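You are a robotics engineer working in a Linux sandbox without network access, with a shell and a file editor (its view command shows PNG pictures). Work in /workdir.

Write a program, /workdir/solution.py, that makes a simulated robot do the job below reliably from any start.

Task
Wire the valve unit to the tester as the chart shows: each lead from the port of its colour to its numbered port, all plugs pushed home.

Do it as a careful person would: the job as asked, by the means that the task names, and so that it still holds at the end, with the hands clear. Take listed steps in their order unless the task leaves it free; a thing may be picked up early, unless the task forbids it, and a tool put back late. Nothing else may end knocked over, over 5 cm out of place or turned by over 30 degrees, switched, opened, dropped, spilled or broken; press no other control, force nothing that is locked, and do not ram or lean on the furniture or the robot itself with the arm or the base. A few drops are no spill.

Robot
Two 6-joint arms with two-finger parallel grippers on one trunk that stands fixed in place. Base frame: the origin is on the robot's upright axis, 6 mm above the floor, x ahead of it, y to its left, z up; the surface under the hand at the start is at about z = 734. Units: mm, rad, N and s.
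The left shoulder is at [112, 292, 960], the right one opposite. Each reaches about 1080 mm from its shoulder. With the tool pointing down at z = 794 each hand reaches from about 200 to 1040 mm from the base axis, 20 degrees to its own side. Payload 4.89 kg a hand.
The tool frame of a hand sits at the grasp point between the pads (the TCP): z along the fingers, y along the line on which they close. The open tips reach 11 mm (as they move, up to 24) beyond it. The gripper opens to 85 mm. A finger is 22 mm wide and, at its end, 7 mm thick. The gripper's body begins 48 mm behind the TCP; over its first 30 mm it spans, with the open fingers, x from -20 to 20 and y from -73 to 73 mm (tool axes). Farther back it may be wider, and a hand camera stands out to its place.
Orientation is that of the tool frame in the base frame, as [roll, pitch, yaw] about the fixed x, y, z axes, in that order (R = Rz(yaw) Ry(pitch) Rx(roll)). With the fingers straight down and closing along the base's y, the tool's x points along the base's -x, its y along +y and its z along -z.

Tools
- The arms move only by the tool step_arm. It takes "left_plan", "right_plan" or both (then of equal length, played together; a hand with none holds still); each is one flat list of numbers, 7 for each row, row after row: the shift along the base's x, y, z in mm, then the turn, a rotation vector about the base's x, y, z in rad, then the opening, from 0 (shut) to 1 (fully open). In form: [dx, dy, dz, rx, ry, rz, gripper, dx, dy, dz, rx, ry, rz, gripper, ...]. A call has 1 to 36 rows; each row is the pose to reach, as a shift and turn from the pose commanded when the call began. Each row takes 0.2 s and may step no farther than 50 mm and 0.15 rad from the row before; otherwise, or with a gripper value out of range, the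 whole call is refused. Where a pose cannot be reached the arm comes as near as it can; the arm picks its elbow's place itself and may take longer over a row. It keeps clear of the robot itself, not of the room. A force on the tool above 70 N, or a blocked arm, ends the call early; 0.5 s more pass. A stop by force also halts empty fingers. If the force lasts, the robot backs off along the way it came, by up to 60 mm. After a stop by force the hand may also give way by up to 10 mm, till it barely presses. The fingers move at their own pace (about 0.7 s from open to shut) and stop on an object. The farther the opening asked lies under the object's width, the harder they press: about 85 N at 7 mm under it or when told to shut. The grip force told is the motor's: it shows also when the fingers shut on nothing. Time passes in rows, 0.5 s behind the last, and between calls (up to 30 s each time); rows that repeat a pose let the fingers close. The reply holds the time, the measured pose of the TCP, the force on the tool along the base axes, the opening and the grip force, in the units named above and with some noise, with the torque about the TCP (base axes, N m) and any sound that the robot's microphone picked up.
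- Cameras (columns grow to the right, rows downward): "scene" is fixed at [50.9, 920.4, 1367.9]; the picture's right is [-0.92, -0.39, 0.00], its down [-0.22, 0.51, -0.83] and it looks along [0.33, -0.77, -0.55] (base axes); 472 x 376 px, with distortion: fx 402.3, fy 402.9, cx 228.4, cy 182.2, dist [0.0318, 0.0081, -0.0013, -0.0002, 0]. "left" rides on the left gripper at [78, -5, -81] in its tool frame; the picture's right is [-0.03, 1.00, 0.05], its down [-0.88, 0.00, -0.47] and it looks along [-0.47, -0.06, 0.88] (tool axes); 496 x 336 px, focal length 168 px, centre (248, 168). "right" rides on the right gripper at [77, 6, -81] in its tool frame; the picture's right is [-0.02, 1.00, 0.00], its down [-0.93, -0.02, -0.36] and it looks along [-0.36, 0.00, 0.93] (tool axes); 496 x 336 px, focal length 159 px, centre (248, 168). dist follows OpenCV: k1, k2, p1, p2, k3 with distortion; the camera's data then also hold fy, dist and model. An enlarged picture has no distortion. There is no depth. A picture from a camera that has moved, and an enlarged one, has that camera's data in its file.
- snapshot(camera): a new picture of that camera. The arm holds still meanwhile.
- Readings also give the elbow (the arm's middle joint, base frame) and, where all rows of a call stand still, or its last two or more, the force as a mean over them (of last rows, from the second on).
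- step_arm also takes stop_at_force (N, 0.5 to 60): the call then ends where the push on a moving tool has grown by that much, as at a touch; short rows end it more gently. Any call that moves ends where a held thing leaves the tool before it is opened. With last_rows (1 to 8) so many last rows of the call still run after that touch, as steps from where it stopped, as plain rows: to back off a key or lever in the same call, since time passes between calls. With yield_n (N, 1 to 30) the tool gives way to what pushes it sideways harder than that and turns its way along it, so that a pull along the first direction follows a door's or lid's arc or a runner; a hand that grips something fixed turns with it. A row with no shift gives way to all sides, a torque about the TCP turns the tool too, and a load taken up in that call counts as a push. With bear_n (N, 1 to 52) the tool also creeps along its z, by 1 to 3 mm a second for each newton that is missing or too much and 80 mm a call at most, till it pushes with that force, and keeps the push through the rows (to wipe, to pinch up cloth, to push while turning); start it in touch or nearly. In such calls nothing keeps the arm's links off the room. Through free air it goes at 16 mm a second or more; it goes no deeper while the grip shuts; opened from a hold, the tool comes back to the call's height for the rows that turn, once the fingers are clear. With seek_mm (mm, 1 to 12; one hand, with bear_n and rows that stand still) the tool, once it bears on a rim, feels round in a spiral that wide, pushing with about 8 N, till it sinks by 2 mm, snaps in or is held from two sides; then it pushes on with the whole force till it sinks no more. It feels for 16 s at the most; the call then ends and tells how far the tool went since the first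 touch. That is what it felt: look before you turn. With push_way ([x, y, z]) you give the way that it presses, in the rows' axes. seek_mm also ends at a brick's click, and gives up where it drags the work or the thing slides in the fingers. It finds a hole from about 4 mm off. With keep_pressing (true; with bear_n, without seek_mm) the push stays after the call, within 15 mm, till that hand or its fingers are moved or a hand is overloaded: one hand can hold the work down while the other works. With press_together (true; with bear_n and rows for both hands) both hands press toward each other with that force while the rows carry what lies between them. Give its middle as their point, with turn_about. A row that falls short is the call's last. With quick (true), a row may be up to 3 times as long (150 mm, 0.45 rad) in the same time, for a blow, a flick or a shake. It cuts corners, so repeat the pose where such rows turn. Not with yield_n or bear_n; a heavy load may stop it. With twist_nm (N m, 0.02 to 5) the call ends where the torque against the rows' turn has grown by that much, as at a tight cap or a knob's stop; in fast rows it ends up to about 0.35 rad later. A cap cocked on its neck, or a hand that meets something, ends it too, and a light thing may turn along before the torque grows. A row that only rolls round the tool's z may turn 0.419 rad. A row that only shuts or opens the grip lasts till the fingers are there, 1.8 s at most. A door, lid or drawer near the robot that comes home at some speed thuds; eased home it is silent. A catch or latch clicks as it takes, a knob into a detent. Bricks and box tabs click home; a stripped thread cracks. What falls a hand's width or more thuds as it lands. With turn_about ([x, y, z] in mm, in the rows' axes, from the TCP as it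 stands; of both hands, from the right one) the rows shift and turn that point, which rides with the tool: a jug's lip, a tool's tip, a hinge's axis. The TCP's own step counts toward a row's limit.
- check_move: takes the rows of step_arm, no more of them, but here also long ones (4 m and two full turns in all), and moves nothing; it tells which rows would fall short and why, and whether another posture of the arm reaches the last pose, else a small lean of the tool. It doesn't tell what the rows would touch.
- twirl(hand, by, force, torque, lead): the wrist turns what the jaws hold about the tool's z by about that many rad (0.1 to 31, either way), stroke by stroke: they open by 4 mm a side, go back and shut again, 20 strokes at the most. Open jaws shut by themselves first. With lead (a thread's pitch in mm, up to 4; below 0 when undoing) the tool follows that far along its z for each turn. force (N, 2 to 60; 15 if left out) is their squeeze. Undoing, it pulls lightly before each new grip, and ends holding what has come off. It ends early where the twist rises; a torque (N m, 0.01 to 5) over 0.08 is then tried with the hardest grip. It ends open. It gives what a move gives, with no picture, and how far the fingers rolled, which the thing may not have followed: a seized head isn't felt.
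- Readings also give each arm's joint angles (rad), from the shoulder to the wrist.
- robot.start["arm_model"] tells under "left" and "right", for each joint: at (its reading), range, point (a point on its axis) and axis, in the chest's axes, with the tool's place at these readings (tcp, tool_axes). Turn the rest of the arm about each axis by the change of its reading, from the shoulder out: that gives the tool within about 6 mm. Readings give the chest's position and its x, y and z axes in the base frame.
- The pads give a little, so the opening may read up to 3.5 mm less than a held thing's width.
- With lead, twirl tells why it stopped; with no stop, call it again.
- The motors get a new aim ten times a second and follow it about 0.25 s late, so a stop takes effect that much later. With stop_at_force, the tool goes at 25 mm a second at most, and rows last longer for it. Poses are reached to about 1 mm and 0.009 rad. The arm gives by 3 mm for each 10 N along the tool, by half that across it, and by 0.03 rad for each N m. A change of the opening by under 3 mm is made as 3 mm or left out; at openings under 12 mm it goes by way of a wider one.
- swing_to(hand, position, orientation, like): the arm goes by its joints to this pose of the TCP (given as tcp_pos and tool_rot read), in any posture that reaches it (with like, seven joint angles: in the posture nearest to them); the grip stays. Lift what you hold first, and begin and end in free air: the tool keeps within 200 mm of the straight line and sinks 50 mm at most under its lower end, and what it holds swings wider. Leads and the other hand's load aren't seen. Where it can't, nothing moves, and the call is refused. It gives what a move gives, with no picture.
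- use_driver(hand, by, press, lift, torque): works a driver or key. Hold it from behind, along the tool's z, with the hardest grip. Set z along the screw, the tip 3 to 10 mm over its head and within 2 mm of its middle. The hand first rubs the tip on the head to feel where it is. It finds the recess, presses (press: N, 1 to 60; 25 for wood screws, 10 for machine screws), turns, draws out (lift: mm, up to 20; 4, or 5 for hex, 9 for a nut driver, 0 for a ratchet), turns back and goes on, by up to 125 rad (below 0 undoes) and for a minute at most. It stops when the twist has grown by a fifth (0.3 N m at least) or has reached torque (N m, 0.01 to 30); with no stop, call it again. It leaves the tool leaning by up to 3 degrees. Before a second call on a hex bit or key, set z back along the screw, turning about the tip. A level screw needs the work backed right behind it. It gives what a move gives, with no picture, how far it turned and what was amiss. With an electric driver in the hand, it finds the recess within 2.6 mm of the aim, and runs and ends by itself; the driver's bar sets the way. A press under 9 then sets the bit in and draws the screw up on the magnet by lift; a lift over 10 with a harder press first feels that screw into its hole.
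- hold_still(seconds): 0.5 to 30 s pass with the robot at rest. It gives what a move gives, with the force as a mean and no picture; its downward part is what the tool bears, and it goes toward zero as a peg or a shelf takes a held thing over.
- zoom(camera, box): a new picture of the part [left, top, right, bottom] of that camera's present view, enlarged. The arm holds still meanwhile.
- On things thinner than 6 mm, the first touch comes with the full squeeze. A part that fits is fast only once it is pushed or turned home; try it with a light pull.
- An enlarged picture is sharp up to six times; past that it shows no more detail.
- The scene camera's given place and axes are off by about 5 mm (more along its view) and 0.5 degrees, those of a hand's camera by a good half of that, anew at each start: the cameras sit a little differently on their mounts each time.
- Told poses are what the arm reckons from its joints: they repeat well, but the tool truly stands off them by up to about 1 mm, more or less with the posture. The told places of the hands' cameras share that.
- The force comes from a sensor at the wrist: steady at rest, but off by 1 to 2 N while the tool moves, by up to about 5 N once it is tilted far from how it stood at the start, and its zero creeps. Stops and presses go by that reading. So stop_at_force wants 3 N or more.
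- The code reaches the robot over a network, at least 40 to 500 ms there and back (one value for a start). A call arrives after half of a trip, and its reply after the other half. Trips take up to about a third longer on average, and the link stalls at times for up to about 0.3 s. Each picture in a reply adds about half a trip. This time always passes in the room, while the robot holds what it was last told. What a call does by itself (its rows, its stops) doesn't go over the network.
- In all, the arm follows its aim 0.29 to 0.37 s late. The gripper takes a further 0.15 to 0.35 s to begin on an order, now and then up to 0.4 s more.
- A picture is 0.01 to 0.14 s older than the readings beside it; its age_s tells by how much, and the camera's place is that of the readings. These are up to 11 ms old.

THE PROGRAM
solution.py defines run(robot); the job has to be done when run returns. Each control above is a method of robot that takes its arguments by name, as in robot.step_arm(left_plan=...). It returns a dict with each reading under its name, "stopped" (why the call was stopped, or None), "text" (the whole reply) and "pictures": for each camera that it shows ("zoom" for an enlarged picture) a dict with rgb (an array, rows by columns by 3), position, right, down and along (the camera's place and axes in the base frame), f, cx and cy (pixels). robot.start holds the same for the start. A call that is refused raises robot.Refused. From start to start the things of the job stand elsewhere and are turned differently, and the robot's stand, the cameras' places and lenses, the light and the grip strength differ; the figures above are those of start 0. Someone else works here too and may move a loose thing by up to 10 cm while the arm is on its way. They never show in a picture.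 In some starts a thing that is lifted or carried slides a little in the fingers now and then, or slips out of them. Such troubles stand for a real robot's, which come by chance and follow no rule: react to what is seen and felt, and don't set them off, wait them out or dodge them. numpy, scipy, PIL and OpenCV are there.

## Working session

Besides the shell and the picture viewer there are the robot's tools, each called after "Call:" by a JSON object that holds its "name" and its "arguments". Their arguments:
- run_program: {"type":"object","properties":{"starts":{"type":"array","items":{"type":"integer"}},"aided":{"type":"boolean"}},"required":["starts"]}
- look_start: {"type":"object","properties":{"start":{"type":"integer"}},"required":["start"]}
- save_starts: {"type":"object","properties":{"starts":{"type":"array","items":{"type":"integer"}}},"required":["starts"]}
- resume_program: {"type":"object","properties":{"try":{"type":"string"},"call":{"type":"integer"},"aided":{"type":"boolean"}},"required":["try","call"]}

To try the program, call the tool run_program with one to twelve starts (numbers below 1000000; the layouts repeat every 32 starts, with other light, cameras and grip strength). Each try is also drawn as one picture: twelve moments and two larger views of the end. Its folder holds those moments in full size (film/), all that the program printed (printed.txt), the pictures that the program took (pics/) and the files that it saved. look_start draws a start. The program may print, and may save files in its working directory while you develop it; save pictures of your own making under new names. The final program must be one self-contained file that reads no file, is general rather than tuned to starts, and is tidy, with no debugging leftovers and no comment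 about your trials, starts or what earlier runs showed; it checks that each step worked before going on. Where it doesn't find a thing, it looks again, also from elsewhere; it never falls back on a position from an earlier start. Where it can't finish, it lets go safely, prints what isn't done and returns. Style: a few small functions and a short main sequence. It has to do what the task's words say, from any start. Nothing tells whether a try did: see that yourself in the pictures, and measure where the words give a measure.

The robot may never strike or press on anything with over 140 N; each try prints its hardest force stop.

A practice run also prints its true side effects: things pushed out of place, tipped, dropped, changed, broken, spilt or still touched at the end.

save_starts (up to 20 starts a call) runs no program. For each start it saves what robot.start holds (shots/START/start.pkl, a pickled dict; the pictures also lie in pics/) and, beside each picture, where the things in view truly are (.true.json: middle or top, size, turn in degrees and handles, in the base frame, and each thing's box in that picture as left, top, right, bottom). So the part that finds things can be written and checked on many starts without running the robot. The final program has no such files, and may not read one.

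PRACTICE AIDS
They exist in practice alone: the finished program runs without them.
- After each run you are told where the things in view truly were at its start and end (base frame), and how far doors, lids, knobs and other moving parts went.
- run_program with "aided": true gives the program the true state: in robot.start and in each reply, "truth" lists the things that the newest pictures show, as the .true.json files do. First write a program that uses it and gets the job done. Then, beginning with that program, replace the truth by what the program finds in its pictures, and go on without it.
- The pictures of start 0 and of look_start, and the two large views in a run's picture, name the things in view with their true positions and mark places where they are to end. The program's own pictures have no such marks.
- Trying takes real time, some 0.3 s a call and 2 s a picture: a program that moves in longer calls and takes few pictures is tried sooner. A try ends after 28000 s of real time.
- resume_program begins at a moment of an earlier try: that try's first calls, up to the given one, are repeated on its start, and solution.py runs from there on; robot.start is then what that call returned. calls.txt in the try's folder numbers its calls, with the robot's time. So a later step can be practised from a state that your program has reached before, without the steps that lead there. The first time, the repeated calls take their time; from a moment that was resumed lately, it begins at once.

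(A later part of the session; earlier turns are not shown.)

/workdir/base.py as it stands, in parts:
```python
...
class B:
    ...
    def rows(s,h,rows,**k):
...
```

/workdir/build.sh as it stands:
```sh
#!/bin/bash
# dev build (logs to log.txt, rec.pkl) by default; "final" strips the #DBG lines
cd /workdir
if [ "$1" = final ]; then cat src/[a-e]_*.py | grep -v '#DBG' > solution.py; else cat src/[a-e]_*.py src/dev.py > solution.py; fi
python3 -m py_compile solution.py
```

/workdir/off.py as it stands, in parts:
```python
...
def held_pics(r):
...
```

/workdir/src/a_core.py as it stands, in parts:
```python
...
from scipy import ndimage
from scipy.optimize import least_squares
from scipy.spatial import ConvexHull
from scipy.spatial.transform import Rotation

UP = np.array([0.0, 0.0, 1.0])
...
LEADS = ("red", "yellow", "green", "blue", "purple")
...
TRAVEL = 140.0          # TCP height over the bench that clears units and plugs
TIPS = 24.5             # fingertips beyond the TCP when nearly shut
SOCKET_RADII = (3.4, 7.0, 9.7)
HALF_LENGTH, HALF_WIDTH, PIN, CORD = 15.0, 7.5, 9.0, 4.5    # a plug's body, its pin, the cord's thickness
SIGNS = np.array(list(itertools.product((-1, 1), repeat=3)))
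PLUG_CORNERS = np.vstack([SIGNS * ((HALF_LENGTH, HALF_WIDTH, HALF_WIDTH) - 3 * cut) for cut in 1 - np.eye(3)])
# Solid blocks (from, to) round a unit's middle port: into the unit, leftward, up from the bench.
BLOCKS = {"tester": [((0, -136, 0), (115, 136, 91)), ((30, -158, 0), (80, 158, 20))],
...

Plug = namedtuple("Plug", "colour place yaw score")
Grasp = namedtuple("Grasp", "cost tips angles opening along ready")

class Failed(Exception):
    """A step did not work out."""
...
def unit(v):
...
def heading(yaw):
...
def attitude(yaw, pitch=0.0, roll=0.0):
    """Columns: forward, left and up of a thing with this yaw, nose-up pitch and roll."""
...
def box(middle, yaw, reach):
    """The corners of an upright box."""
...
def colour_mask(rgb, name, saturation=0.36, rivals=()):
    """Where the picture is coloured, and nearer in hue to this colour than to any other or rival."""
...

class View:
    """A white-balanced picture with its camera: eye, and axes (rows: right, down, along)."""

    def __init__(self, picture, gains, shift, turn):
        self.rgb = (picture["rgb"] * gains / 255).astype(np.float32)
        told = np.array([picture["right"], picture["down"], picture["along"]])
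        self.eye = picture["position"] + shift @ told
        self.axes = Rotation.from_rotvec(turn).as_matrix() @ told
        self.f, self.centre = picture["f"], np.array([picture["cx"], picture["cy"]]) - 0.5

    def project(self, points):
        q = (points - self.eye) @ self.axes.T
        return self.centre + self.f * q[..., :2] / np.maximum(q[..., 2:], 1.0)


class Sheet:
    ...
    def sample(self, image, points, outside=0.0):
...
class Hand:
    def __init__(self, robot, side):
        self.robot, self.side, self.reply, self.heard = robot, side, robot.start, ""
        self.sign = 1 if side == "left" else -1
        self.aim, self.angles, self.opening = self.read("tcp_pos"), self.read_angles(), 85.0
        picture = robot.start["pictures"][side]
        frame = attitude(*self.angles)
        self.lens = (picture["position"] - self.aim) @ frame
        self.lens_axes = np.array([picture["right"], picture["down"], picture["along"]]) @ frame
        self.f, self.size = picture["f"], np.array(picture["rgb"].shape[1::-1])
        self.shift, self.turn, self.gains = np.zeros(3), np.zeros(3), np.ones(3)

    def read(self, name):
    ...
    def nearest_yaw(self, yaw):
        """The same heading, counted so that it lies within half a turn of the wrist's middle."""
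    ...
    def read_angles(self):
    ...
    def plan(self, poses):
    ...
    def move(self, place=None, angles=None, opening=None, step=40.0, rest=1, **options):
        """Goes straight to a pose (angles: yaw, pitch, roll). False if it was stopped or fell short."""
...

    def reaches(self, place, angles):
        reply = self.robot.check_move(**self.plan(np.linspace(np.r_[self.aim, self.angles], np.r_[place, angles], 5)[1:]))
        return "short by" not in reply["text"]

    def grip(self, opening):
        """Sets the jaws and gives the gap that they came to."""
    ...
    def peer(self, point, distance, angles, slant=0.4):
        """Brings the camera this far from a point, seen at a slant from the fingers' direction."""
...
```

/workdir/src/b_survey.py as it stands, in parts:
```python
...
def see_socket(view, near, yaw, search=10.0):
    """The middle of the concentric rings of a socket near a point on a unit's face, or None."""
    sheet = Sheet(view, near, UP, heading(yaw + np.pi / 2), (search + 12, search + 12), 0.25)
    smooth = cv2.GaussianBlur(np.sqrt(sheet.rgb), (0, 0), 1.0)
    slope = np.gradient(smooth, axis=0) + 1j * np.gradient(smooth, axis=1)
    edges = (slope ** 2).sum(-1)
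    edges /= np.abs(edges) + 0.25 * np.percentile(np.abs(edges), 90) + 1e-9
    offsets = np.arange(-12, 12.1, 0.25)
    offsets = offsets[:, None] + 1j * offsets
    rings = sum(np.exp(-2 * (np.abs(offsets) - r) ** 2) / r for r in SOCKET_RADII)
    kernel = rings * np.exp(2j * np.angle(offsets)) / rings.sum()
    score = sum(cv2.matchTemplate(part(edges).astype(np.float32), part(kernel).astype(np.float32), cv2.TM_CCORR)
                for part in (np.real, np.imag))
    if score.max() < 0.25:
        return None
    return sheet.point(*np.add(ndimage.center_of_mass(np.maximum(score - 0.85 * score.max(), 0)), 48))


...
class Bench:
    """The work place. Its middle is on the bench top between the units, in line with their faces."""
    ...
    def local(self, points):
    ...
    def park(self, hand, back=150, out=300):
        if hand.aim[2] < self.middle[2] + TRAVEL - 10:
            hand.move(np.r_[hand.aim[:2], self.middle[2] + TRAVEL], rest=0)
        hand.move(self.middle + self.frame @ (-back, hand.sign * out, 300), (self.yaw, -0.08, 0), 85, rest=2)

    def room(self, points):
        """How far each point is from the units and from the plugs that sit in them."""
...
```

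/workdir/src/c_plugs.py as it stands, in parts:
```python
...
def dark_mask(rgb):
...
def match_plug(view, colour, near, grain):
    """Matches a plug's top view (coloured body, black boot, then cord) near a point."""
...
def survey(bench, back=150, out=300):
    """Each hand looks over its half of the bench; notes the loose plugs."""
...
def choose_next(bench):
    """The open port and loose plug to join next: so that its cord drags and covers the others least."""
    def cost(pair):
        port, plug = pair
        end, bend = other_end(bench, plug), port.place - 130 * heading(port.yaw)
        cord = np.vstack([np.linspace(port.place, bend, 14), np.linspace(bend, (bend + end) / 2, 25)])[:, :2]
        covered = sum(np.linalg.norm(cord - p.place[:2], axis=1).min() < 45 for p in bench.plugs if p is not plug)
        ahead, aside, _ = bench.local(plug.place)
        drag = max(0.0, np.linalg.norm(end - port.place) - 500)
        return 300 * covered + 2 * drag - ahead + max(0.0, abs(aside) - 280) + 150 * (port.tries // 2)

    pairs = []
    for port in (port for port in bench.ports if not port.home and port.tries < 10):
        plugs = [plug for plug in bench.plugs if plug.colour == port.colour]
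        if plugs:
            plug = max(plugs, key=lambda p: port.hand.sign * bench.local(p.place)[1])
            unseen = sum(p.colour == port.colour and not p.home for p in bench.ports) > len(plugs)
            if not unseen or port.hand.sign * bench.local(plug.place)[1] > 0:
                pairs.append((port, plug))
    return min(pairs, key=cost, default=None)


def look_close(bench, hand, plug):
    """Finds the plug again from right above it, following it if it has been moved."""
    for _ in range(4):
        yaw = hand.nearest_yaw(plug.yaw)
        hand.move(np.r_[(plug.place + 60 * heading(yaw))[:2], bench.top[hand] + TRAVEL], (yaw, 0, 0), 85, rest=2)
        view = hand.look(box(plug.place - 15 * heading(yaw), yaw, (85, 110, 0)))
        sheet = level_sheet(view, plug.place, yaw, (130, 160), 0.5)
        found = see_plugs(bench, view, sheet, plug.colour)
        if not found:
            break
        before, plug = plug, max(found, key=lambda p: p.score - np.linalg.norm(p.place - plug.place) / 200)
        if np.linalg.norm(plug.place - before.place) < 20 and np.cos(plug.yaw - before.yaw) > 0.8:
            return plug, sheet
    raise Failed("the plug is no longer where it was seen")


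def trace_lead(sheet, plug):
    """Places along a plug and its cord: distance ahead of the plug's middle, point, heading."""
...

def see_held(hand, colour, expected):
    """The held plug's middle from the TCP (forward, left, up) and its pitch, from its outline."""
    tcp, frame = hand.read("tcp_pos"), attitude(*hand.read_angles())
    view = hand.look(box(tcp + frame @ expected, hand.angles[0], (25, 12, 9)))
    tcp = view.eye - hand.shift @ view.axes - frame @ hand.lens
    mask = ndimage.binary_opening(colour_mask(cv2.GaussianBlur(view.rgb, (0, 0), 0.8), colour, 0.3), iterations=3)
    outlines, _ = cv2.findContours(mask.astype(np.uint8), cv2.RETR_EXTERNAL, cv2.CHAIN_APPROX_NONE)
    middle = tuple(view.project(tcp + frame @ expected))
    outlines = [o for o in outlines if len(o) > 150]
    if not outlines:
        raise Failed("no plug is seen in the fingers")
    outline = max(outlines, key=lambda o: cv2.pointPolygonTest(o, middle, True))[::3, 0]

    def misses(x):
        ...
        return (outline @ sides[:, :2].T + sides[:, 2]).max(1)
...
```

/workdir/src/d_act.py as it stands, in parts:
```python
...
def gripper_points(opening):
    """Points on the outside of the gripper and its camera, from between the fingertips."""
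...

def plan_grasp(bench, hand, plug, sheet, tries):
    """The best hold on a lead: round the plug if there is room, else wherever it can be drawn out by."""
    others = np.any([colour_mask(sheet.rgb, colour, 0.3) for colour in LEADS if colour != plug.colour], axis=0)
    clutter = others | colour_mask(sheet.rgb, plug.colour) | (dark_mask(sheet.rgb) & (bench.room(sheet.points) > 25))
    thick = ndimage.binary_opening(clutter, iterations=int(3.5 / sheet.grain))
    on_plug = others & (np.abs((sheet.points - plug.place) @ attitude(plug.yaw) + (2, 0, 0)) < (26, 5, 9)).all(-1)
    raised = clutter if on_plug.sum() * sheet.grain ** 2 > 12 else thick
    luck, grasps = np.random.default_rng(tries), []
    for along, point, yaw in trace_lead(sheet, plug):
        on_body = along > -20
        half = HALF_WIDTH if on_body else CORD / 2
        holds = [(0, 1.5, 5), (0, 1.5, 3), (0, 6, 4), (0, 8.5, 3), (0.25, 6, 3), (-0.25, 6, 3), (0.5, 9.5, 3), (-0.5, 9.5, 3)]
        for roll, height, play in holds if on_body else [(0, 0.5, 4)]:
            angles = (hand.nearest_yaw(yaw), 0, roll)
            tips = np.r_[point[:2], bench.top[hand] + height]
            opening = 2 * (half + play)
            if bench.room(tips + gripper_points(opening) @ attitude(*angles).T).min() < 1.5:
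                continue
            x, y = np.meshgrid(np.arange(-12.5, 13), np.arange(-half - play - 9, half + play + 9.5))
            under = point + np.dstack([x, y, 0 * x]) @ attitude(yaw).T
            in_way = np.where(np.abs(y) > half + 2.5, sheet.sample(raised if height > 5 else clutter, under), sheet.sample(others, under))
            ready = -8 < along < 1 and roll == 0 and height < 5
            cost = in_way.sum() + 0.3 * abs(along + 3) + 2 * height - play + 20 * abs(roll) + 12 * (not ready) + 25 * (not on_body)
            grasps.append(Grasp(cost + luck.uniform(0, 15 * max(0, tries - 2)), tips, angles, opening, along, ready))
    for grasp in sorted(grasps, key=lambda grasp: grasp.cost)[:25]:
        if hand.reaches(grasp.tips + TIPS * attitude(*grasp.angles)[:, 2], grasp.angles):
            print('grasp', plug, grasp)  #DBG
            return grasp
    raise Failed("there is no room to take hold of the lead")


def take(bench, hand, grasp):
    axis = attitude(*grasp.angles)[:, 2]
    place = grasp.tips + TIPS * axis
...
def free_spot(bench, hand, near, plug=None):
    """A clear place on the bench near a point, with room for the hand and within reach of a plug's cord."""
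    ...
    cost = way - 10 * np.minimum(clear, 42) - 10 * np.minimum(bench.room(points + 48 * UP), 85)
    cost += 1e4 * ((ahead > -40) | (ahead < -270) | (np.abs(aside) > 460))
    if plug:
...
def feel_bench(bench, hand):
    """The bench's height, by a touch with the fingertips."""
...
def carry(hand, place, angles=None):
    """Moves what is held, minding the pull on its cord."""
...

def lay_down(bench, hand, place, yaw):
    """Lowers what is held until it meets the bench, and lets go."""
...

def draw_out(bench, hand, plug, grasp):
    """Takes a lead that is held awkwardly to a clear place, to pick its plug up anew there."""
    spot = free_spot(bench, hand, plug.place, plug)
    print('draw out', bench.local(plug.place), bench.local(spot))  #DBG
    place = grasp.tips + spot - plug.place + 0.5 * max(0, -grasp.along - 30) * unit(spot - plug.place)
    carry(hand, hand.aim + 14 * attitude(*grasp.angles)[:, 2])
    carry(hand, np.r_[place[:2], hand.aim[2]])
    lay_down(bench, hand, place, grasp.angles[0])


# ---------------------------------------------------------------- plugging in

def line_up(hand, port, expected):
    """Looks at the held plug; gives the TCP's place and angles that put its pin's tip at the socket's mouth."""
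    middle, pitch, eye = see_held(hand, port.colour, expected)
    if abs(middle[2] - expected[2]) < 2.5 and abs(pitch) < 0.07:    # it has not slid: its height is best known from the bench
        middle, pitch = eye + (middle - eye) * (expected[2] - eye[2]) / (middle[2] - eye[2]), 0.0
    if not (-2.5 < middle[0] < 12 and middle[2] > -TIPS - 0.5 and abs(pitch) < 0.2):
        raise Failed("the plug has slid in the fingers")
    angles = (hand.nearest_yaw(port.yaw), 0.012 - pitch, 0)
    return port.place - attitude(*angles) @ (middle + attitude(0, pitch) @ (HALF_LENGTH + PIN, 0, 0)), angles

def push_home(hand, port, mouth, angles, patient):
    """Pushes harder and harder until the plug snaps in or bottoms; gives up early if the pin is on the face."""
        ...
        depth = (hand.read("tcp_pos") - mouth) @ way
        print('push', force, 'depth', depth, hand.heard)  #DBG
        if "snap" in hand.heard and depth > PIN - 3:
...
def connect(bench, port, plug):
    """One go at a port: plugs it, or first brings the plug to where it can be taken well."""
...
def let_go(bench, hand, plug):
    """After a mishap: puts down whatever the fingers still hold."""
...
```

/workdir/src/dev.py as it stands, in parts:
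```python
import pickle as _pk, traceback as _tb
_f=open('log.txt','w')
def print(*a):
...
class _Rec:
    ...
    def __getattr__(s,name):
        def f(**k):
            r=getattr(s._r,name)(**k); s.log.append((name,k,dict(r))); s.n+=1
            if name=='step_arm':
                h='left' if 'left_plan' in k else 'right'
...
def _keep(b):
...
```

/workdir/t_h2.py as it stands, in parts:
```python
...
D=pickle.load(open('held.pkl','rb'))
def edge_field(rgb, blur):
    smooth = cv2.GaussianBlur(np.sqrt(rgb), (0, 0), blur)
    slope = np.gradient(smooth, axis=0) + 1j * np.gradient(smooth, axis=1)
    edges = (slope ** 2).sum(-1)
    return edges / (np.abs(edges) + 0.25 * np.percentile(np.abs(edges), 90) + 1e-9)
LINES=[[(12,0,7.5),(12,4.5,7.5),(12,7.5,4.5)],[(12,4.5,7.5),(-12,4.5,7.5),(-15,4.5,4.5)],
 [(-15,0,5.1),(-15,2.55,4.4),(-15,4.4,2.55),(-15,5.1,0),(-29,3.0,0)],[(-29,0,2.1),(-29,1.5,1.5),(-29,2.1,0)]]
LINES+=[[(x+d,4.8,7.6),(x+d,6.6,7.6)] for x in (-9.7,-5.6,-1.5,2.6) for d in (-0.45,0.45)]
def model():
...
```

```bash
cd /workdir && cp -r src src_bak1 && python3 - <<'E'
import re
def sub(f,a,b):
    s=open(f).read(); assert s.count(a)==1,(f,a,s.count(a)); open(f,'w').write(s.replace(a,b))
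def func(f,name,new):
    s=open(f).read(); m=re.search(r'^def %s\(.*?(?=^def |^class |^# ---|\Z)'%name,s,re.S|re.M); assert m,name
    open(f,'w').write(s[:m.start()]+new.strip('\n')+'\n\n\n'+s[m.end():])
open('ed.py','w').write('''import re
A,B,C,D,M=('src/%s.py'%n for n in ('a_core','b_survey','c_plugs','d_act','e_main'))
def sub(f,a,b):
    s=open(f).read(); assert s.count(a)==1,(f,a,s.count(a)); open(f,'w').write(s.replace(a,b))
def func(f,name,new):
    s=open(f).read(); m=re.search(r'^def %s\\(.*?(?=^def |^class |^# ---|\\Z)'%name,s,re.S|re.M); assert m,name
    open(f,'w').write(s[:m.start()]+(new.strip('\\n')+'\\n\\n\\n' if new else '')+s[m.end():])
''')
A,B,C,D,M=('src/%s.py'%n for n in ('a_core','b_survey','c_plugs','d_act','e_main'))
sub(A,"from scipy.optimize import least_squares\nfrom scipy.spatial import ConvexHull\n","from scipy.optimize import least_squares, minimize\n")
sub(A,"PLUG_CORNERS = np.vstack([SIGNS * ((HALF_LENGTH, HALF_WIDTH, HALF_WIDTH) - 3 * cut) for cut in 1 - np.eye(3)])\n",
'''# The edges of a plug's left half as seen from above and behind: nose, top, boot, cord and ribs.
PLUG_EDGES = [[(12, 0, 7.5), (12, 4.5, 7.5), (12, 7.5, 4.5)], [(12, 4.5, 7.5), (-12, 4.5, 7.5), (-15, 4.5, 4.5)],
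              [(-15, 0, 5.25), (-15, 2.6, 4.55), (-15, 4.55, 2.6), (-15, 5.25, 0), (-27, 3, 0)],
              [(-27, 0, 2.1), (-27, 1.5, 1.5), (-27, 2.1, 0)],
              *([(x, 4.8, 7.6), (x, 6.6, 7.6)] for x in (-10.2, -9.3, -6.1, -5.2, -2.05, -1.15, 2.05, 2.95))]
''')
sub(A,"class View:",'''def edge_field(rgb, blur):
    """For each pixel a complex number: the edge's strength (0 to 1) at twice the angle of its normal."""
    smooth = cv2.GaussianBlur(np.sqrt(rgb), (0, 0), blur)
    edges = ((np.gradient(smooth, axis=0) + 1j * np.gradient(smooth, axis=1)) ** 2).sum(-1)
    return edges / (np.abs(edges) + 0.25 * np.percentile(np.abs(edges), 90) + 1e-9)


class View:''')
sub(B,'''    smooth = cv2.GaussianBlur(np.sqrt(sheet.rgb), (0, 0), 1.0)
    slope = np.gradient(smooth, axis=0) + 1j * np.gradient(smooth, axis=1)
    edges = (slope ** 2).sum(-1)
    edges /= np.abs(edges) + 0.25 * np.percentile(np.abs(edges), 90) + 1e-9
''','''    edges = edge_field(sheet.rgb, 1.0)
''')
sub(A,'''        picture = robot.start["pictures"][side]
''','''        self.column = np.add(robot.start["arm_model"][side]["point"][0], robot.start["chest position"])
        picture = robot.start["pictures"][side]
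''')
sub(A,'''    def reaches(self, place, angles):
        reply = self.robot.check_move(**self.plan(np.linspace(np.r_[self.aim, self.angles], np.r_[place, angles], 5)[1:]))
        return "short by" not in reply["text"]
''','''    def reaches(self, places, angles):
        return "short by" not in self.robot.check_move(**self.plan([np.r_[place, angles] for place in places]))["text"]

    def radius(self, points):
        """The distance from the column that the arm stands on."""
        return np.linalg.norm((points - self.column)[..., :2], axis=-1)

    def hover(self, place, angles):
        """Opens the hand and takes it as near to a place over the bench as the arm's column allows."""
        outward = (place - self.column) * (1, 1, 0) * max(0.0, 240 / self.radius(place) - 1)
        self.move(place + outward, angles, 85, rest=2)
''')
sub(B,"hand.move(self.middle + self.frame @ (-back, hand.sign * out, 300), (self.yaw, -0.08, 0), 85, rest=2)","hand.hover(self.middle + self.frame @ (-back, hand.sign * out, 300), (self.yaw, -0.08, 0))")
sub(C,"hand.move(np.r_[(plug.place + 60 * heading(yaw))[:2], bench.top[hand] + TRAVEL], (yaw, 0, 0), 85, rest=2)","hand.hover(np.r_[(plug.place + 60 * heading(yaw))[:2], bench.top[hand] + TRAVEL], (yaw, 0, 0))")
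sub(C,"+ 150 * (port.tries // 2)","+ 150 * (port.tries // 2) + 1000 * (plug.score < 0.77)")
func(C,'see_held','''
def plug_edges():
    """Points on the edges of a plug, and the edges' directions there."""
    lines = [np.array(line) * (1, side, 1) for line in PLUG_EDGES for side in (1, -1)]
    pieces = [(a, b, int(np.linalg.norm(b - a) / 0.9) + 1) for line in lines for a, b in zip(line, line[1:])]
    return np.moveaxis([(a + (b - a) * (i + 0.5) / n, unit(b - a)) for a, b, n in pieces for i in range(n)], 1, 0)


def see_held(hand, expected):
    """The held plug's middle from the TCP (forward, left, up) and its pitch, by matching its edges."""
    frame = attitude(*hand.read_angles())
    view = hand.look(box(hand.read("tcp_pos") + frame @ (expected - (7, 0, 0)), hand.angles[0], (27, 12, 9)))
    tcp = view.eye - hand.shift @ view.axes - frame @ hand.lens
    ways = np.array([(1, 0, 0), (0, 1, 0), unit(expected - hand.lens)])
    edges, (points, directions) = edge_field(view.rgb, 1.2), plug_edges()

    def match(shifts, pitch):
        turn = (frame @ attitude(0, pitch)).T
        outline = tcp + frame @ expected + points @ turn
        across = np.angle((view.project(outline + directions @ turn) - view.project(outline)) @ (1, 1j))
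        pixels = view.project(outline + (shifts @ ways @ frame.T)[..., None, :])
        return (ndimage.map_coordinates(edges, (pixels[..., 1], pixels[..., 0]), order=1) * np.exp(2j * across)).real.mean(-1)

    shifts = np.array(list(itertools.product(np.arange(-12, 8, 0.4), np.arange(-1.6, 1.7, 0.4), (-5, 0, 5, 10))))
    pitches = np.arange(-0.4, 0.41, 0.04)
    i, j = divmod(np.argmax([match(shifts, pitch) for pitch in pitches]), len(shifts))
    corners = np.r_[shifts[j], pitches[i]] + np.eye(5, 4) * (0.3, 0.3, 2, 0.03)
    fit = minimize(lambda x: -match(x[:3], x[3]), corners[-1], method="Nelder-Mead", options={"initial_simplex": corners})
    print('held', expected + fit.x[:3] @ ways, 'off', fit.x, round(-fit.fun, 2))  #DBG
    if -fit.fun < 0.5:
        raise Failed("the plug does not sit square in the fingers")
    return expected + fit.x[:3] @ ways, fit.x[3]
''')
func(D,'plan_grasp','''
def plan_grasp(bench, hand, plug, sheet, tries):
    """The best hold on a lead: round the plug if there is room, else wherever it can be drawn out by."""
    near = np.abs((sheet.points - plug.place) @ attitude(plug.yaw) + (2, 0, 0))
    others = np.any([colour_mask(sheet.rgb, colour, 0.3) for colour in LEADS if colour != plug.colour], axis=0)
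    own = colour_mask(sheet.rgb, plug.colour) | (dark_mask(sheet.rgb) & (bench.room(sheet.points) > 25))
    clutter = others | (own & ~(near < (20, 9, 9)).all(-1))
    crossed = (others & (near < (26, 5, 9)).all(-1)).sum() * sheet.grain ** 2 > 12
    tall = clutter if crossed else ndimage.binary_opening(clutter, iterations=int(3.5 / sheet.grain))
    luck, grasps = np.random.default_rng(tries), []
    for along, point, yaw in trace_lead(sheet, plug):
        on_body = along > -20
        half = HALF_WIDTH if on_body else CORD / 2
        for roll, height, play in PLUG_HOLDS if on_body else CORD_HOLDS:
            x, y = np.meshgrid(np.arange(-12.5, 13), np.arange(-half - play - 9, half + play + 9.5))
            under = point + np.dstack([x, y, 0 * x]) @ attitude(yaw).T
            in_way = np.where(np.abs(y) > half + 2.5, sheet.sample(tall if height > 5 else clutter, under), sheet.sample(others, under) * (height < 5 or crossed))
            for pitch in (0, 0.3, -0.3, 0.6, -0.6):
                angles, opening = (hand.nearest_yaw(yaw), pitch, roll), 2 * (half + play)
                tips = np.r_[point[:2], bench.top[hand] + height + 11 * abs(np.sin(pitch))]
                wrist = tips + WRIST * attitude(*angles)[:, 2]
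                if hand.radius(wrist) < NEAREST or bench.room(tips + gripper_points(opening) @ attitude(*angles).T).min() < 1.5:
                    continue
                ready = -8 < along < 1 and pitch == roll == 0 and height < 7
                cost = in_way.sum() + 0.3 * abs(along + 3) + 2 * height - play + 20 * abs(roll) + 15 * abs(pitch)
                cost += 12 * (not ready) + 25 * (not on_body) + luck.uniform(0, 15 * max(0, tries - 2))
                grasps.append(Grasp(cost, tips + TIPS * attitude(*angles)[:, 2], angles, opening, along, ready))
    for grasp in sorted(grasps, key=lambda grasp: grasp.cost)[:60]:
        if hand.reaches([grasp.place + back * attitude(*grasp.angles)[:, 2] for back in (TRAVEL - TIPS, 0)], grasp.angles):
            print('grasp', round(plug.score, 2), 'cost %.0f' % grasp.cost, 'z %.1f' % (grasp.place[2] - bench.top[hand] - TIPS), np.array(grasp.angles), grasp.opening, grasp.along, grasp.ready)  #DBG
            return grasp
    raise Failed("there is no room to take hold of the lead")
''')
sub(A,'"cost tips angles','"cost place angles')
sub(A,"SOCKET_RADII =","WRIST = 275.0           # from the fingertips up to the wrist\nNEAREST = 272.0         # how near the wrist may come to the arm's column\nSOCKET_RADII =")
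sub(A,'''
Plug = namedtuple''','''# Ways to take hold: the hand's roll, the fingertips' height over the bench, their play on each side.
PLUG_HOLDS = ((0, 1.5, 5), (0, 1.5, 3), (0, 5.5, 4), (0, 8.5, 3), (0.25, 6, 3), (-0.25, 6, 3))
CORD_HOLDS = ((0, 0.5, 4),)

Plug = namedtuple''')
func(D,'take','''
def take(hand, grasp):
    axis = attitude(*grasp.angles)[:, 2]
    hand.move(grasp.place + (TRAVEL - TIPS) * axis, grasp.angles, grasp.opening, rest=0)
    hand.move(grasp.place + 30 * axis, grasp.angles, step=25, rest=0)
    if not hand.move(grasp.place, grasp.angles, step=3, stop_at_force=6):
        if np.linalg.norm(hand.aim - grasp.place) > 4.5:
            raise Failed("the fingers met something on the way down")
        hand.move(hand.aim + 1.2 * UP)
    gap = hand.grip(0)
    print('gap', gap, hand.read('tcp_pos')[2:] - grasp.place[2])  #DBG
    if not (11 < gap < 17.5 if grasp.along > -20 else 0.6 < gap < 8):
        raise Failed("the fingers did not shut on the lead alone")
''')
sub(D,"take(bench, hand, grasp)","take(hand, grasp)")
sub(D,"(ahead < -270) | (np.abs(aside) > 460))","(ahead < -240) | (np.abs(aside) > 460) | (hand.radius(points) < NEAREST + 35))")
func(D,'lay_down','''
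def lay_down(bench, hand, place, yaw, pitch=0.0):
    """Lowers what is held until it meets the bench, and lets go."""
    hand.move(np.r_[place[:2], hand.aim[2]], (yaw, pitch, 0), step=20, stop_at_force=10, rest=0)
    height = TIPS * np.cos(pitch) + 11 * abs(np.sin(pitch)) + 2.5
    hand.move(np.r_[hand.aim[:2], bench.top[hand] + height], step=4, stop_at_force=4)
    hand.grip(float(hand.read("finger_gap")) + 12)
''')
func(D,'draw_out','''
def draw_out(bench, hand, plug, grasp):
    """Takes a lead that is held awkwardly to a clear place, to pick its plug up anew there."""
    spot = free_spot(bench, hand, plug.place, plug)
    print('draw out', bench.local(spot)[:2].round())  #DBG
    place = grasp.place + spot - plug.place + 0.5 * max(0, -grasp.along - 30) * unit(spot - plug.place)
    place += max(0.0, -240 - bench.local(place)[0]) * heading(bench.yaw)
    carry(hand, hand.aim + 20 * attitude(*grasp.angles)[:, 2])
    carry(hand, np.r_[place[:2], hand.aim[2]])
    lay_down(bench, hand, place, *grasp.angles[:2])
''')
func(D,'line_up','''
def line_up(hand, port, expected):
    """Looks at the held plug; gives the TCP's place and angles that put its pin's tip at the socket's mouth."""
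    middle, pitch = see_held(hand, expected)
    if not (-2 < middle[0] < 13 and middle[2] > -TIPS - 2 and abs(pitch) < 0.2):
        raise Failed("the plug has slid in the fingers")
    angles = (hand.nearest_yaw(port.yaw), 0.02 - pitch, 0)
    return port.place - attitude(*angles) @ (middle + attitude(0, pitch) @ (HALF_LENGTH + PIN, 0, 0)), angles
''')
sub(D,"print('push', force, 'depth', depth, hand.heard)","print('push', force, '%.1f' % depth, hand.heard)")
func(D,'inspect','''
def reseat(bench, port, plug):
    """Takes hold of a plug that sits loose in its socket and pushes it home."""
    hand, way = port.hand, heading(port.yaw)
    mouth = port.place - (PIN + HALF_LENGTH + 3) * way + (TIPS - 6) * UP
    place = mouth + ((plug.place - mouth) @ way - 3) * way
    try:
        take(hand, Grasp(0, place, (port.yaw, 0, 0), 27, -3, True))
        push_home(hand, port, mouth, (port.yaw, 0, 0), True)
    except Failed as trouble:
        print(f"The {port.colour} plug in the {port.owner} was not pushed home: {trouble}.")
    hand.grip(27)
    bench.park(hand)


def inspect(bench):
    """Looks down on both rows of ports; each must hold a plug of its colour with no pin showing."""
    loose = []
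    for owner, row in bench.rows.items():
        ports = [port for port in bench.ports if port.owner == owner]
        hand, yaw = ports[0].hand, ports[0].yaw
        hand.peer(row[2] - HALF_LENGTH * heading(yaw), 190, (yaw, 0, 0), slant=0.05)
        view = hand.look(box(row[2] - HALF_LENGTH * heading(yaw), yaw, (50, 125, 0)))
        for port in ports:
            seat = port.place - HALF_LENGTH * heading(yaw)
            plug = match_plug(view, port.colour, seat, 0.5)
            out, aside, _ = (seat - plug.place) @ attitude(yaw)
            print('inspect', port.colour[0], '%.1f %.1f %.2f' % (out, aside, plug.score))  #DBG
            there = plug.score > 0.7 and abs(aside) < 6 and out < PIN + 2
            port.home = there and out < 1.5
            if there and not port.home and port.tries < MOST_TRIES:
                loose.append((port, plug))
        bench.park(hand)
    return loose
''')
sub(C,"port.tries < 10","port.tries < MOST_TRIES")
sub(A,"SOCKET_RADII =","MOST_TRIES = 12         # goes at one port\nSOCKET_RADII =")
open(M,'w').write('''def wire_up(bench):
    """Plugs in lead ends until none that is wanted can be found."""
    while not all(port.home for port in bench.ports):
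        for back, out in ((150, 300), (230, 380), (90, 220)):
            survey(bench, back, out)
            pair = choose_next(bench)
            if pair:
                break
        else:
            return
        port, plug = pair
        print('== next', port.owner[0], port.colour, '#%d' % bench.hands[0].robot.n, bench.local(plug.place)[:2].round(), ' '.join('%s(%d,%d|%.2f)' % (p.colour[0], *bench.local(p.place)[:2], p.score) for p in bench.plugs))  #DBG
        _keep(bench)  #DBG
        try:
            connect(bench, port, plug)
        except Failed as trouble:
            print(f"The {port.colour} plug for the {port.owner} needs another go: {trouble}.")
            let_go(bench, port.hand, plug)
        bench.park(port.hand)


def run(robot):
    try:
        bench = Bench(robot)
        print(' '.join(p.colour for p in bench.ports), bench.middle, round(bench.yaw, 2))  #DBG
        survey(bench)
        bench.top = {hand: feel_bench(bench, hand) for hand in bench.hands}
    except Failed as trouble:
        print(f"Nothing is wired: {trouble}.")
        return
    for _ in range(4):
        wire_up(bench)
        for port, plug in inspect(bench):
            reseat(bench, port, plug)
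            inspect(bench)
        if all(port.home for port in bench.ports):
            print("All five leads are wired as the chart shows.")
            return
    print("Not plugged in: " + ", ".join(f"{p.colour} at the {p.owner}" for p in bench.ports if not p.home) + ".")
''')
sub('src/dev.py',"            if name=='step_arm':","            if r.get('clock',0)>CAP: raise RuntimeError('dev time cap')\n            if name=='step_arm':")
sub('src/dev.py',"_f=open(","CAP=1100\n_f=open(")
E
cat > lg.sh <<'E'
#!/bin/bash
# compact log
for r in "$@"; do echo "### $r"
grep -v '^  #' $r/log.txt | sed -E 's/np.float[0-9]*//g; s/array//g; s/([0-9]\.[0-9][0-9])[0-9]*/\1/g; s/ +/ /g; s/\[ /[/g; s/^The .* needs another go/FAIL/; s/^inspect //' | sed -E '/^== next/s/\] .*/]/' | awk '/^== next/{printf "\n"; sub("== next ","")} {printf "%s; ", $0} END{print ""}'; done
E
./build.sh && python3 - <<'E'
from off import *
class H(Hand):
    def look(s,p=None): return s.v
for i,h,v,t in held_pics('runs/008_start0')[10:14]:
    h.__class__=H; h.v=v; print(t['tilt']); see_held(h,np.array([3,0,-18.5]))
st=pickle.load(open('shots/0/start.pkl','rb')); print([k for k in st])
E
```

```text
90
held [  4.26   0.68 -19.52] off [0.46 0.73 1.3  0.03] 0.83
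90
held [  3.08   0.02 -18.38] off [ 0.17  0.02 -0.15  0.02] 0.84
79
held [  2.11   0.23 -15.33] off [ 1.62  0.4  -4.05 -0.18] 0.77
76
held [  1.     0.09 -14.91] off [ 0.84  0.29 -4.58 -0.23] 0.76
['stopped', 'text', 'clock', 'left_tcp_pos', 'left_tool_rot', 'left_ft_force', 'left_ft_torque', 'left_finger_gap', 'left_gripper_force', 'left_joint angles', 'left_elbow', 'right_tcp_pos', 'right_tool_rot', 'right_ft_force', 'right_ft_torque', 'right_finger_gap', 'right_gripper_force', 'right_joint angles', 'right_elbow', 'chest position', 'chest axes', 'pictures', 'arm_model']
```

Call:
{"name": "run_program", "arguments": {"starts": [0,1,2,3,4,5,6,7], "aided": true}}

```text
start 0: the program ran to its end; ended at 899 s after 416 calls; force stops 0; side effects: none; picture: runs/010_start0/film.png
truly, at the start (base frame, mm): red test lead middle [405.0, 278.0, 738.0]; red test plug middle [464.0, 583.0, 742.0], turned -67.0 degrees; red test plug middle [432.0, -6.0, 742.0], turned -111.0 degrees; blue test lead middle [265.0, 122.0, 740.0]; blue test plug middle [233.0, 407.0, 742.0], turned -23.0 degrees; blue test plug middle [285.0, -143.0, 743.0], turned -142.0 degrees; yellow test lead middle [317.0, 98.0, 737.0]; yellow test plug middle [310.0, 412.0, 742.0], turned -126.0 degrees; yellow test plug middle [318.0, -215.0, 742.0], turned -24.0 degrees; green test lead middle [437.0, 174.0, 737.0]; green test plug middle [323.0, 465.0, 742.0], turned -98.0 degrees; green test plug middle [508.0, -131.0, 742.0], turned -19.0 degrees; purple test lead middle [330.0, 159.0, 740.0]; purple test plug middle [272.0, 449.0, 742.0], turned -118.0 degrees; purple test plug middle [341.0, -138.0, 742.0], turned 24.0 degrees; lead chart middle [814.0, 110.0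, 885.0], turned -87.0 degrees
truly, at the end (base frame, mm): red test lead middle [382.0, 217.0, 755.0]; red test plug middle [502.0, 405.0, 790.0], turned 11.0 degrees; red test plug middle [512.0, 115.0, 790.0], turned 144.0 degrees; blue test lead middle [355.0, 182.0, 756.0]; blue test plug middle [505.0, 305.0, 790.0], turned -8.0 degrees; blue test plug middle [514.0, 66.0, 790.0], turned 174.0 degrees; yellow test lead middle [389.0, 228.0, 763.0]; yellow test plug middle [500.0, 455.0, 791.0], turned -175.0 degrees; yellow test plug middle [516.0, 16.0, 790.0], turned 116.0 degrees; green test lead middle [376.0, 117.0, 753.0]; green test plug middle [507.0, 255.0, 790.0], turned 1.0 degrees; green test plug middle [518.0, -34.0, 790.0], turned 136.0 degrees; purple test lead middle [392.0, 139.0, 759.0]; purple test plug middle [504.0, 355.0, 790.0], turned 23.0 degrees; purple test plug middle [519.0, -84.0, 791.0], turned 7.0 degrees

start 1: the program ran to its end; ended at 1006 s after 484 calls; force stops 0; side effects: none; picture: runs/010_start1/film.png
truly, at the start (base frame, mm): red test lead middle [790.0, 158.0, 749.0]; red test plug middle [875.0, 445.0, 754.0], turned -84.0 degrees; red test plug middle [801.0, -144.0, 754.0], turned 34.0 degrees; blue test lead middle [630.0, 153.0, 750.0]; blue test plug middle [741.0, 420.0, 754.0], turned -92.0 degrees; blue test plug middle [529.0, -131.0, 754.0], turned -172.0 degrees; yellow test lead middle [733.0, 52.0, 750.0]; yellow test plug middle [794.0, 338.0, 754.0], turned -71.0 degrees; yellow test plug middle [732.0, -247.0, 754.0], turned -61.0 degrees; green test lead middle [658.0, 5.0, 749.0]; green test plug middle [731.0, 300.0, 754.0], turned -109.0 degrees; green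 test plug middle [644.0, -303.0, 754.0], turned -86.0 degrees; purple test lead middle [608.0, 89.0, 749.0]; purple test plug middle [629.0, 381.0, 754.0], turned -128.0 degrees; purple test plug middle [593.0, -209.0, 754.0], turned -40.0 degrees
truly, at the end (base frame, mm): red test lead middle [732.0, 177.0, 766.0]; red test plug middle [853.0, 292.0, 803.0], turned 132.0 degrees; red test plug middle [830.0, 3.0, 803.0], turned 136.0 degrees; blue test lead middle [691.0, 113.0, 767.0]; blue test plug middle [845.0, 192.0, 802.0], turned -28.0 degrees; blue test plug middle [826.0, -47.0, 802.0], turned 165.0 degrees; yellow test lead middle [722.0, 131.0, 768.0]; yellow test plug middle [857.0, 342.0, 803.0], turned 180.0 degrees; yellow test plug middle [823.0, -97.0, 802.0], turned -176.0 degrees; green test lead middle [686.0, 4.0, 766.0]; green test plug middle [841.0, 143.0, 802.0], turned 13.0 degrees; green test plug middle [819.0, -147.0, 802.0], turned 128.0 degrees; purple test lead middle [713.0, 34.0, 776.0]; purple test plug middle [849.0, 242.0, 802.0], turned -7.0 degrees; purple test plug middle [815.0, -196.0, 802.0], turned 177.0 degrees

start 2: the program ran to its end; ended at 958 s after 491 calls; force stops 0; side effects: none; picture: runs/010_start2/film.png
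truly, at the start (base frame, mm): red test lead middle [441.0, 57.0, 746.0]; red test plug middle [495.0, 355.0, 750.0], turned -137.0 degrees; red test plug middle [339.0, -229.0, 750.0], turned 141.0 degrees; blue test lead middle [405.0, -143.0, 745.0]; blue test plug middle [397.0, 163.0, 750.0], turned -61.0 degrees; blue test plug middle [437.0, -438.0, 750.0], turned -57.0 degrees; yellow test lead middle [482.0, -72.0, 745.0]; yellow test plug middle [559.0, 229.0, 750.0], turned 154.0 degrees; yellow test plug middle [495.0, -380.0, 750.0], turned -12.0 degrees; green test lead middle [433.0, 8.0, 745.0]; green test plug middle [431.0, 323.0, 750.0], turned -132.0 degrees; green test plug middle [438.0, -306.0, 750.0], turned -47.0 degrees; purple test lead middle [333.0, -2.0, 745.0]; purple test plug middle [306.0, 294.0, 750.0], turned -134.0 degrees; purple test plug middle [258.0, -300.0, 750.0], turned -52.0 degrees; lead chart middle [834.0, -48.0, 907.0], turned -85.0 degrees
truly, at the end (base frame, mm): red test lead middle [421.0, 89.0, 764.0]; red test plug middle [571.0, 218.0, 799.0], turned -179.0 degrees; red test plug middle [559.0, -72.0, 798.0], turned 124.0 degrees; blue test lead middle [428.0, -54.0, 765.0]; blue test plug middle [567.0, 118.0, 798.0], turned 20.0 degrees; blue test plug middle [557.0, -122.0, 798.0], turned 160.0 degrees; yellow test lead middle [447.0, -14.0, 753.0]; yellow test plug middle [572.0, 239.0, 750.0], turned -37.0 degrees; yellow test plug middle [555.0, -172.0, 798.0], turned -178.0 degrees; green test lead middle [413.0, -62.0, 763.0]; green test plug middle [565.0, 68.0, 798.0], turned 32.0 degrees; green test plug middle [553.0, -221.0, 798.0], turned 150.0 degrees; purple test lead middle [441.0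, -44.0, 773.0]; purple test plug middle [569.0, 168.0, 798.0], turned 28.0 degrees; purple test plug middle [550.0, -271.0, 798.0], turned 117.0 degrees

start 3: the program ran to its end; ended at 779 s after 548 calls; force stops 0; side effects: none; picture: runs/010_start3/film.png
truly, at the start (base frame, mm): red test lead middle [586.0, -11.0, 746.0]; red test plug middle [574.0, 302.0, 750.0], turned -82.0 degrees; red test plug middle [556.0, -323.0, 750.0], turned 11.0 degrees; blue test lead middle [493.0, 154.0, 745.0]; blue test plug middle [521.0, 463.0, 750.0], turned -9.0 degrees; blue test plug middle [369.0, -121.0, 750.0], turned -142.0 degrees; yellow test lead middle [645.0, 122.0, 745.0]; yellow test plug middle [668.0, 417.0, 750.0], turned 14.0 degrees; yellow test plug middle [601.0, -179.0, 750.0], turned 119.0 degrees; green test lead middle [557.0, -40.0, 745.0]; green test plug middle [618.0, 262.0, 750.0], turned -118.0 degrees; green test plug middle [501.0, -336.0, 750.0], turned -76.0 degrees; purple test lead middle [431.0, 97.0, 745.0]; purple test plug middle [469.0, 396.0, 750.0], turned -159.0 degrees; purple test plug middle [387.0, -210.0, 750.0], turned -83.0 degrees
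truly, at the end (base frame, mm): red test lead middle [525.0, 122.0, 761.0]; red test plug middle [670.0, 276.0, 798.0], turned -26.0 degrees; red test plug middle [655.0, -14.0, 798.0], turned 171.0 degrees; blue test lead middle [505.0, 74.0, 764.0]; blue test plug middle [665.0, 176.0, 798.0], turned -5.0 degrees; blue test plug middle [652.0, -64.0, 798.0], turned -179.0 degrees; yellow test lead middle [578.0, 94.0, 762.0]; yellow test plug middle [673.0, 326.0, 798.0], turned 12.0 degrees; yellow test plug middle [649.0, -114.0, 799.0], turned -16.0 degrees; green test lead middle [520.0, -36.0, 762.0]; green test plug middle [662.0, 126.0, 798.0], turned 22.0 degrees; green test plug middle [646.0, -164.0, 798.0], turned 180.0 degrees; purple test lead middle [565.0, 18.0, 776.0]; purple test plug middle [667.0, 226.0, 798.0], turned -11.0 degrees; purple test plug middle [644.0, -213.0, 798.0], turned 180.0 degrees

start 4: the program ran to its end; ended at 795 s after 366 calls; force stops 0; side effects: none; picture: runs/010_start4/film.png
truly, at the start (base frame, mm): red test lead middle [478.0, 18.0, 750.0]; red test plug middle [496.0, 326.0, 752.0], turned -105.0 degrees; red test plug middle [418.0, -280.0, 752.0], turned -98.0 degrees; blue test lead middle [402.0, 65.0, 749.0]; blue test plug middle [347.0, 375.0, 752.0], turned -75.0 degrees; blue test plug middle [461.0, -244.0, 752.0], turned -80.0 degrees; yellow test lead middle [581.0, 44.0, 748.0]; yellow test plug middle [571.0, 353.0, 752.0], turned -107.0 degrees; yellow test plug middle [640.0, -259.0, 752.0], turned 133.0 degrees; green test lead middle [564.0, 144.0, 747.0]; green test plug middle [558.0, 454.0, 752.0], turned 51.0 degrees; green test plug middle [542.0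, -165.0, 752.0], turned -72.0 degrees; purple test lead middle [437.0, 158.0, 748.0]; purple test plug middle [382.0, 431.0, 752.0], turned -149.0 degrees; purple test plug middle [398.0, -125.0, 752.0], turned -24.0 degrees
truly, at the end (base frame, mm): red test lead middle [509.0, 159.0, 769.0]; red test plug middle [617.0, 366.0, 800.0], turned -87.0 degrees; red test plug middle [631.0, 76.0, 800.0], turned 177.0 degrees; blue test lead middle [470.0, 146.0, 767.0]; blue test plug middle [622.0, 266.0, 800.0], turned 19.0 degrees; blue test plug middle [633.0, 26.0, 800.0], turned -170.0 degrees; yellow test lead middle [534.0, 166.0, 765.0]; yellow test plug middle [614.0, 416.0, 800.0], turned -8.0 degrees; yellow test plug middle [635.0, -24.0, 800.0], turned -160.0 degrees; green test lead middle [539.0, 115.0, 766.0]; green test plug middle [624.0, 216.0, 800.0], turned 25.0 degrees; green test plug middle [638.0, -73.0, 800.0], turned 179.0 degrees; purple test lead middle [514.0, 96.0, 764.0]; purple test plug middle [619.0, 316.0, 800.0], turned -15.0 degrees; purple test plug middle [640.0, -123.0, 800.0], turned -164.0 degrees

start 5: the program ran to its end; ended at 702 s after 322 calls; force stops 0; side effects: none; picture: runs/010_start5/film.png
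truly, at the start (base frame, mm): red test lead middle [559.0, 74.0, 745.0]; red test plug middle [562.0, 379.0, 748.0], turned -44.0 degrees; red test plug middle [610.0, -233.0, 748.0], turned -158.0 degrees; blue test lead middle [417.0, 58.0, 744.0]; blue test plug middle [408.0, 354.0, 748.0], turned -96.0 degrees; blue test plug middle [464.0, -245.0, 748.0], turned -45.0 degrees; yellow test lead middle [578.0, 157.0, 745.0]; yellow test plug middle [620.0, 469.0, 748.0], turned 177.0 degrees; yellow test plug middle [548.0, -156.0, 748.0], turned 110.0 degrees; green test lead middle [484.0, 204.0, 744.0]; green test plug middle [483.0, 485.0, 748.0], turned -98.0 degrees; green test plug middle [488.0, -92.0, 748.0], turned -61.0 degrees; purple test lead middle [335.0, 81.0, 741.0]; purple test plug middle [345.0, 370.0, 748.0], turned -125.0 degrees; purple test plug middle [360.0, -180.0, 748.0], turned 146.0 degrees
truly, at the end (base frame, mm): red test lead middle [490.0, 181.0, 764.0]; red test plug middle [624.0, 368.0, 797.0], turned -89.0 degrees; red test plug middle [628.0, 78.0, 797.0], turned 162.0 degrees; blue test lead middle [472.0, 143.0, 761.0]; blue test plug middle [625.0, 268.0, 797.0], turned 7.0 degrees; blue test plug middle [628.0, 28.0, 797.0], turned -167.0 degrees; yellow test lead middle [512.0, 196.0, 761.0]; yellow test plug middle [624.0, 418.0, 797.0], turned -20.0 degrees; yellow test plug middle [629.0, -22.0, 797.0], turned 176.0 degrees; green test lead middle [500.0, 123.0, 764.0]; green test plug middle [626.0, 218.0, 797.0], turned 90.0 degrees; green test plug middle [629.0, -72.0, 797.0], turned -90.0 degrees; purple test lead middle [510.0, 104.0, 772.0]; purple test plug middle [625.0, 318.0, 797.0], turned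 15.0 degrees; purple test plug middle [630.0, -122.0, 797.0], turned 18.0 degrees

start 6: the program ran to its end; ended at 635 s after 322 calls; force stops 0; side effects: none; picture: runs/010_start6/film.png
truly, at the start (base frame, mm): red test lead middle [769.0, 6.0, 738.0]; red test plug middle [750.0, 290.0, 741.0], turned -78.0 degrees; red test plug middle [791.0, -284.0, 741.0], turned -72.0 degrees; blue test lead middle [678.0, 176.0, 738.0]; blue test plug middle [725.0, 482.0, 741.0], turned -148.0 degrees; blue test plug middle [647.0, -132.0, 741.0], turned -85.0 degrees; yellow test lead middle [856.0, 92.0, 737.0]; yellow test plug middle [792.0, 380.0, 741.0], turned 163.0 degrees; yellow test plug middle [879.0, -214.0, 741.0], turned -44.0 degrees; green test lead middle [713.0, 67.0, 737.0]; green test plug middle [683.0, 380.0, 742.0], turned -82.0 degrees; green test plug middle [746.0, -246.0, 741.0], turned -33.0 degrees; purple test lead middle [604.0, -23.0, 735.0]; purple test plug middle [625.0, 258.0, 742.0], turned -40.0 degrees; purple test plug middle [609.0, -290.0, 741.0], turned 154.0 degrees
truly, at the end (base frame, mm): red test lead middle [769.0, 90.0, 755.0]; red test plug middle [843.0, 310.0, 790.0], turned 73.0 degrees; red test plug middle [868.0, 21.0, 790.0], turned 167.0 degrees; blue test lead middle [717.0, 117.0, 756.0]; blue test plug middle [852.0, 210.0, 790.0], turned 7.0 degrees; blue test plug middle [873.0, -29.0, 790.0], turned -85.0 degrees; yellow test lead middle [823.0, 142.0, 749.0]; yellow test plug middle [838.0, 359.0, 790.0], turned 27.0 degrees; yellow test plug middle [877.0, -79.0, 790.0], turned 141.0 degrees; green test lead middle [728.0, 43.0, 754.0]; green test plug middle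 [856.0, 160.0, 790.0], turned -15.0 degrees; green test plug middle [882.0, -128.0, 790.0], turned -122.0 degrees; purple test lead middle [747.0, 26.0, 761.0]; purple test plug middle [847.0, 260.0, 790.0], turned 31.0 degrees; purple test plug middle [886.0, -178.0, 790.0], turned 177.0 degrees

start 7: the program ran to its end; ended at 1096 s after 598 calls; force stops 0; side effects: none; picture: runs/010_start7/film.png
truly, at the start (base frame, mm): red test lead middle [455.0, 114.0, 735.0]; red test plug middle [399.0, 417.0, 740.0], turned -70.0 degrees; red test plug middle [389.0, -172.0, 740.0], turned -114.0 degrees; blue test lead middle [356.0, 197.0, 735.0]; blue test plug middle [302.0, 490.0, 740.0], turned -36.0 degrees; blue test plug middle [376.0, -95.0, 740.0], turned -91.0 degrees; yellow test lead middle [502.0, 12.0, 735.0]; yellow test plug middle [532.0, 298.0, 740.0], turned -97.0 degrees; yellow test plug middle [464.0, -285.0, 740.0], turned -66.0 degrees; green test lead middle [393.0, -1.0, 737.0]; green test plug middle [374.0, 294.0, 740.0], turned -97.0 degrees; green test plug middle [441.0, -303.0, 740.0], turned -162.0 degrees; purple test lead middle [296.0, 117.0, 735.0]; purple test plug middle [284.0, 408.0, 740.0], turned -130.0 degrees; purple test plug middle [334.0, -146.0, 740.0], turned -50.0 degrees; lead chart middle [808.0, -54.0, 896.0], turned -103.0 degrees
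truly, at the end (base frame, mm): red test lead middle [484.0, 155.0, 751.0]; red test plug middle [578.0, 287.0, 788.0], turned 12.0 degrees; red test plug middle [563.0, -3.0, 788.0], turned -129.0 degrees; blue test lead middle [420.0, 104.0, 753.0]; blue test plug middle [573.0, 187.0, 788.0], turned -1.0 degrees; blue test plug middle [560.0, -53.0, 788.0], turned 24.0 degrees; yellow test lead middle [457.0, 118.0, 753.0]; yellow test plug middle [581.0, 336.0, 788.0], turned 14.0 degrees; yellow test plug middle [558.0, -103.0, 788.0], turned 124.0 degrees; green test lead middle [423.0, 12.0, 753.0]; green test plug middle [571.0, 137.0, 788.0], turned 36.0 degrees; green test plug middle [555.0, -153.0, 788.0], turned 156.0 degrees; purple test lead middle [446.0, 24.0, 763.0]; purple test plug middle [576.0, 237.0, 788.0], turned -4.0 degrees; purple test plug middle [553.0, -203.0, 788.0], turned 89.0 degrees
```

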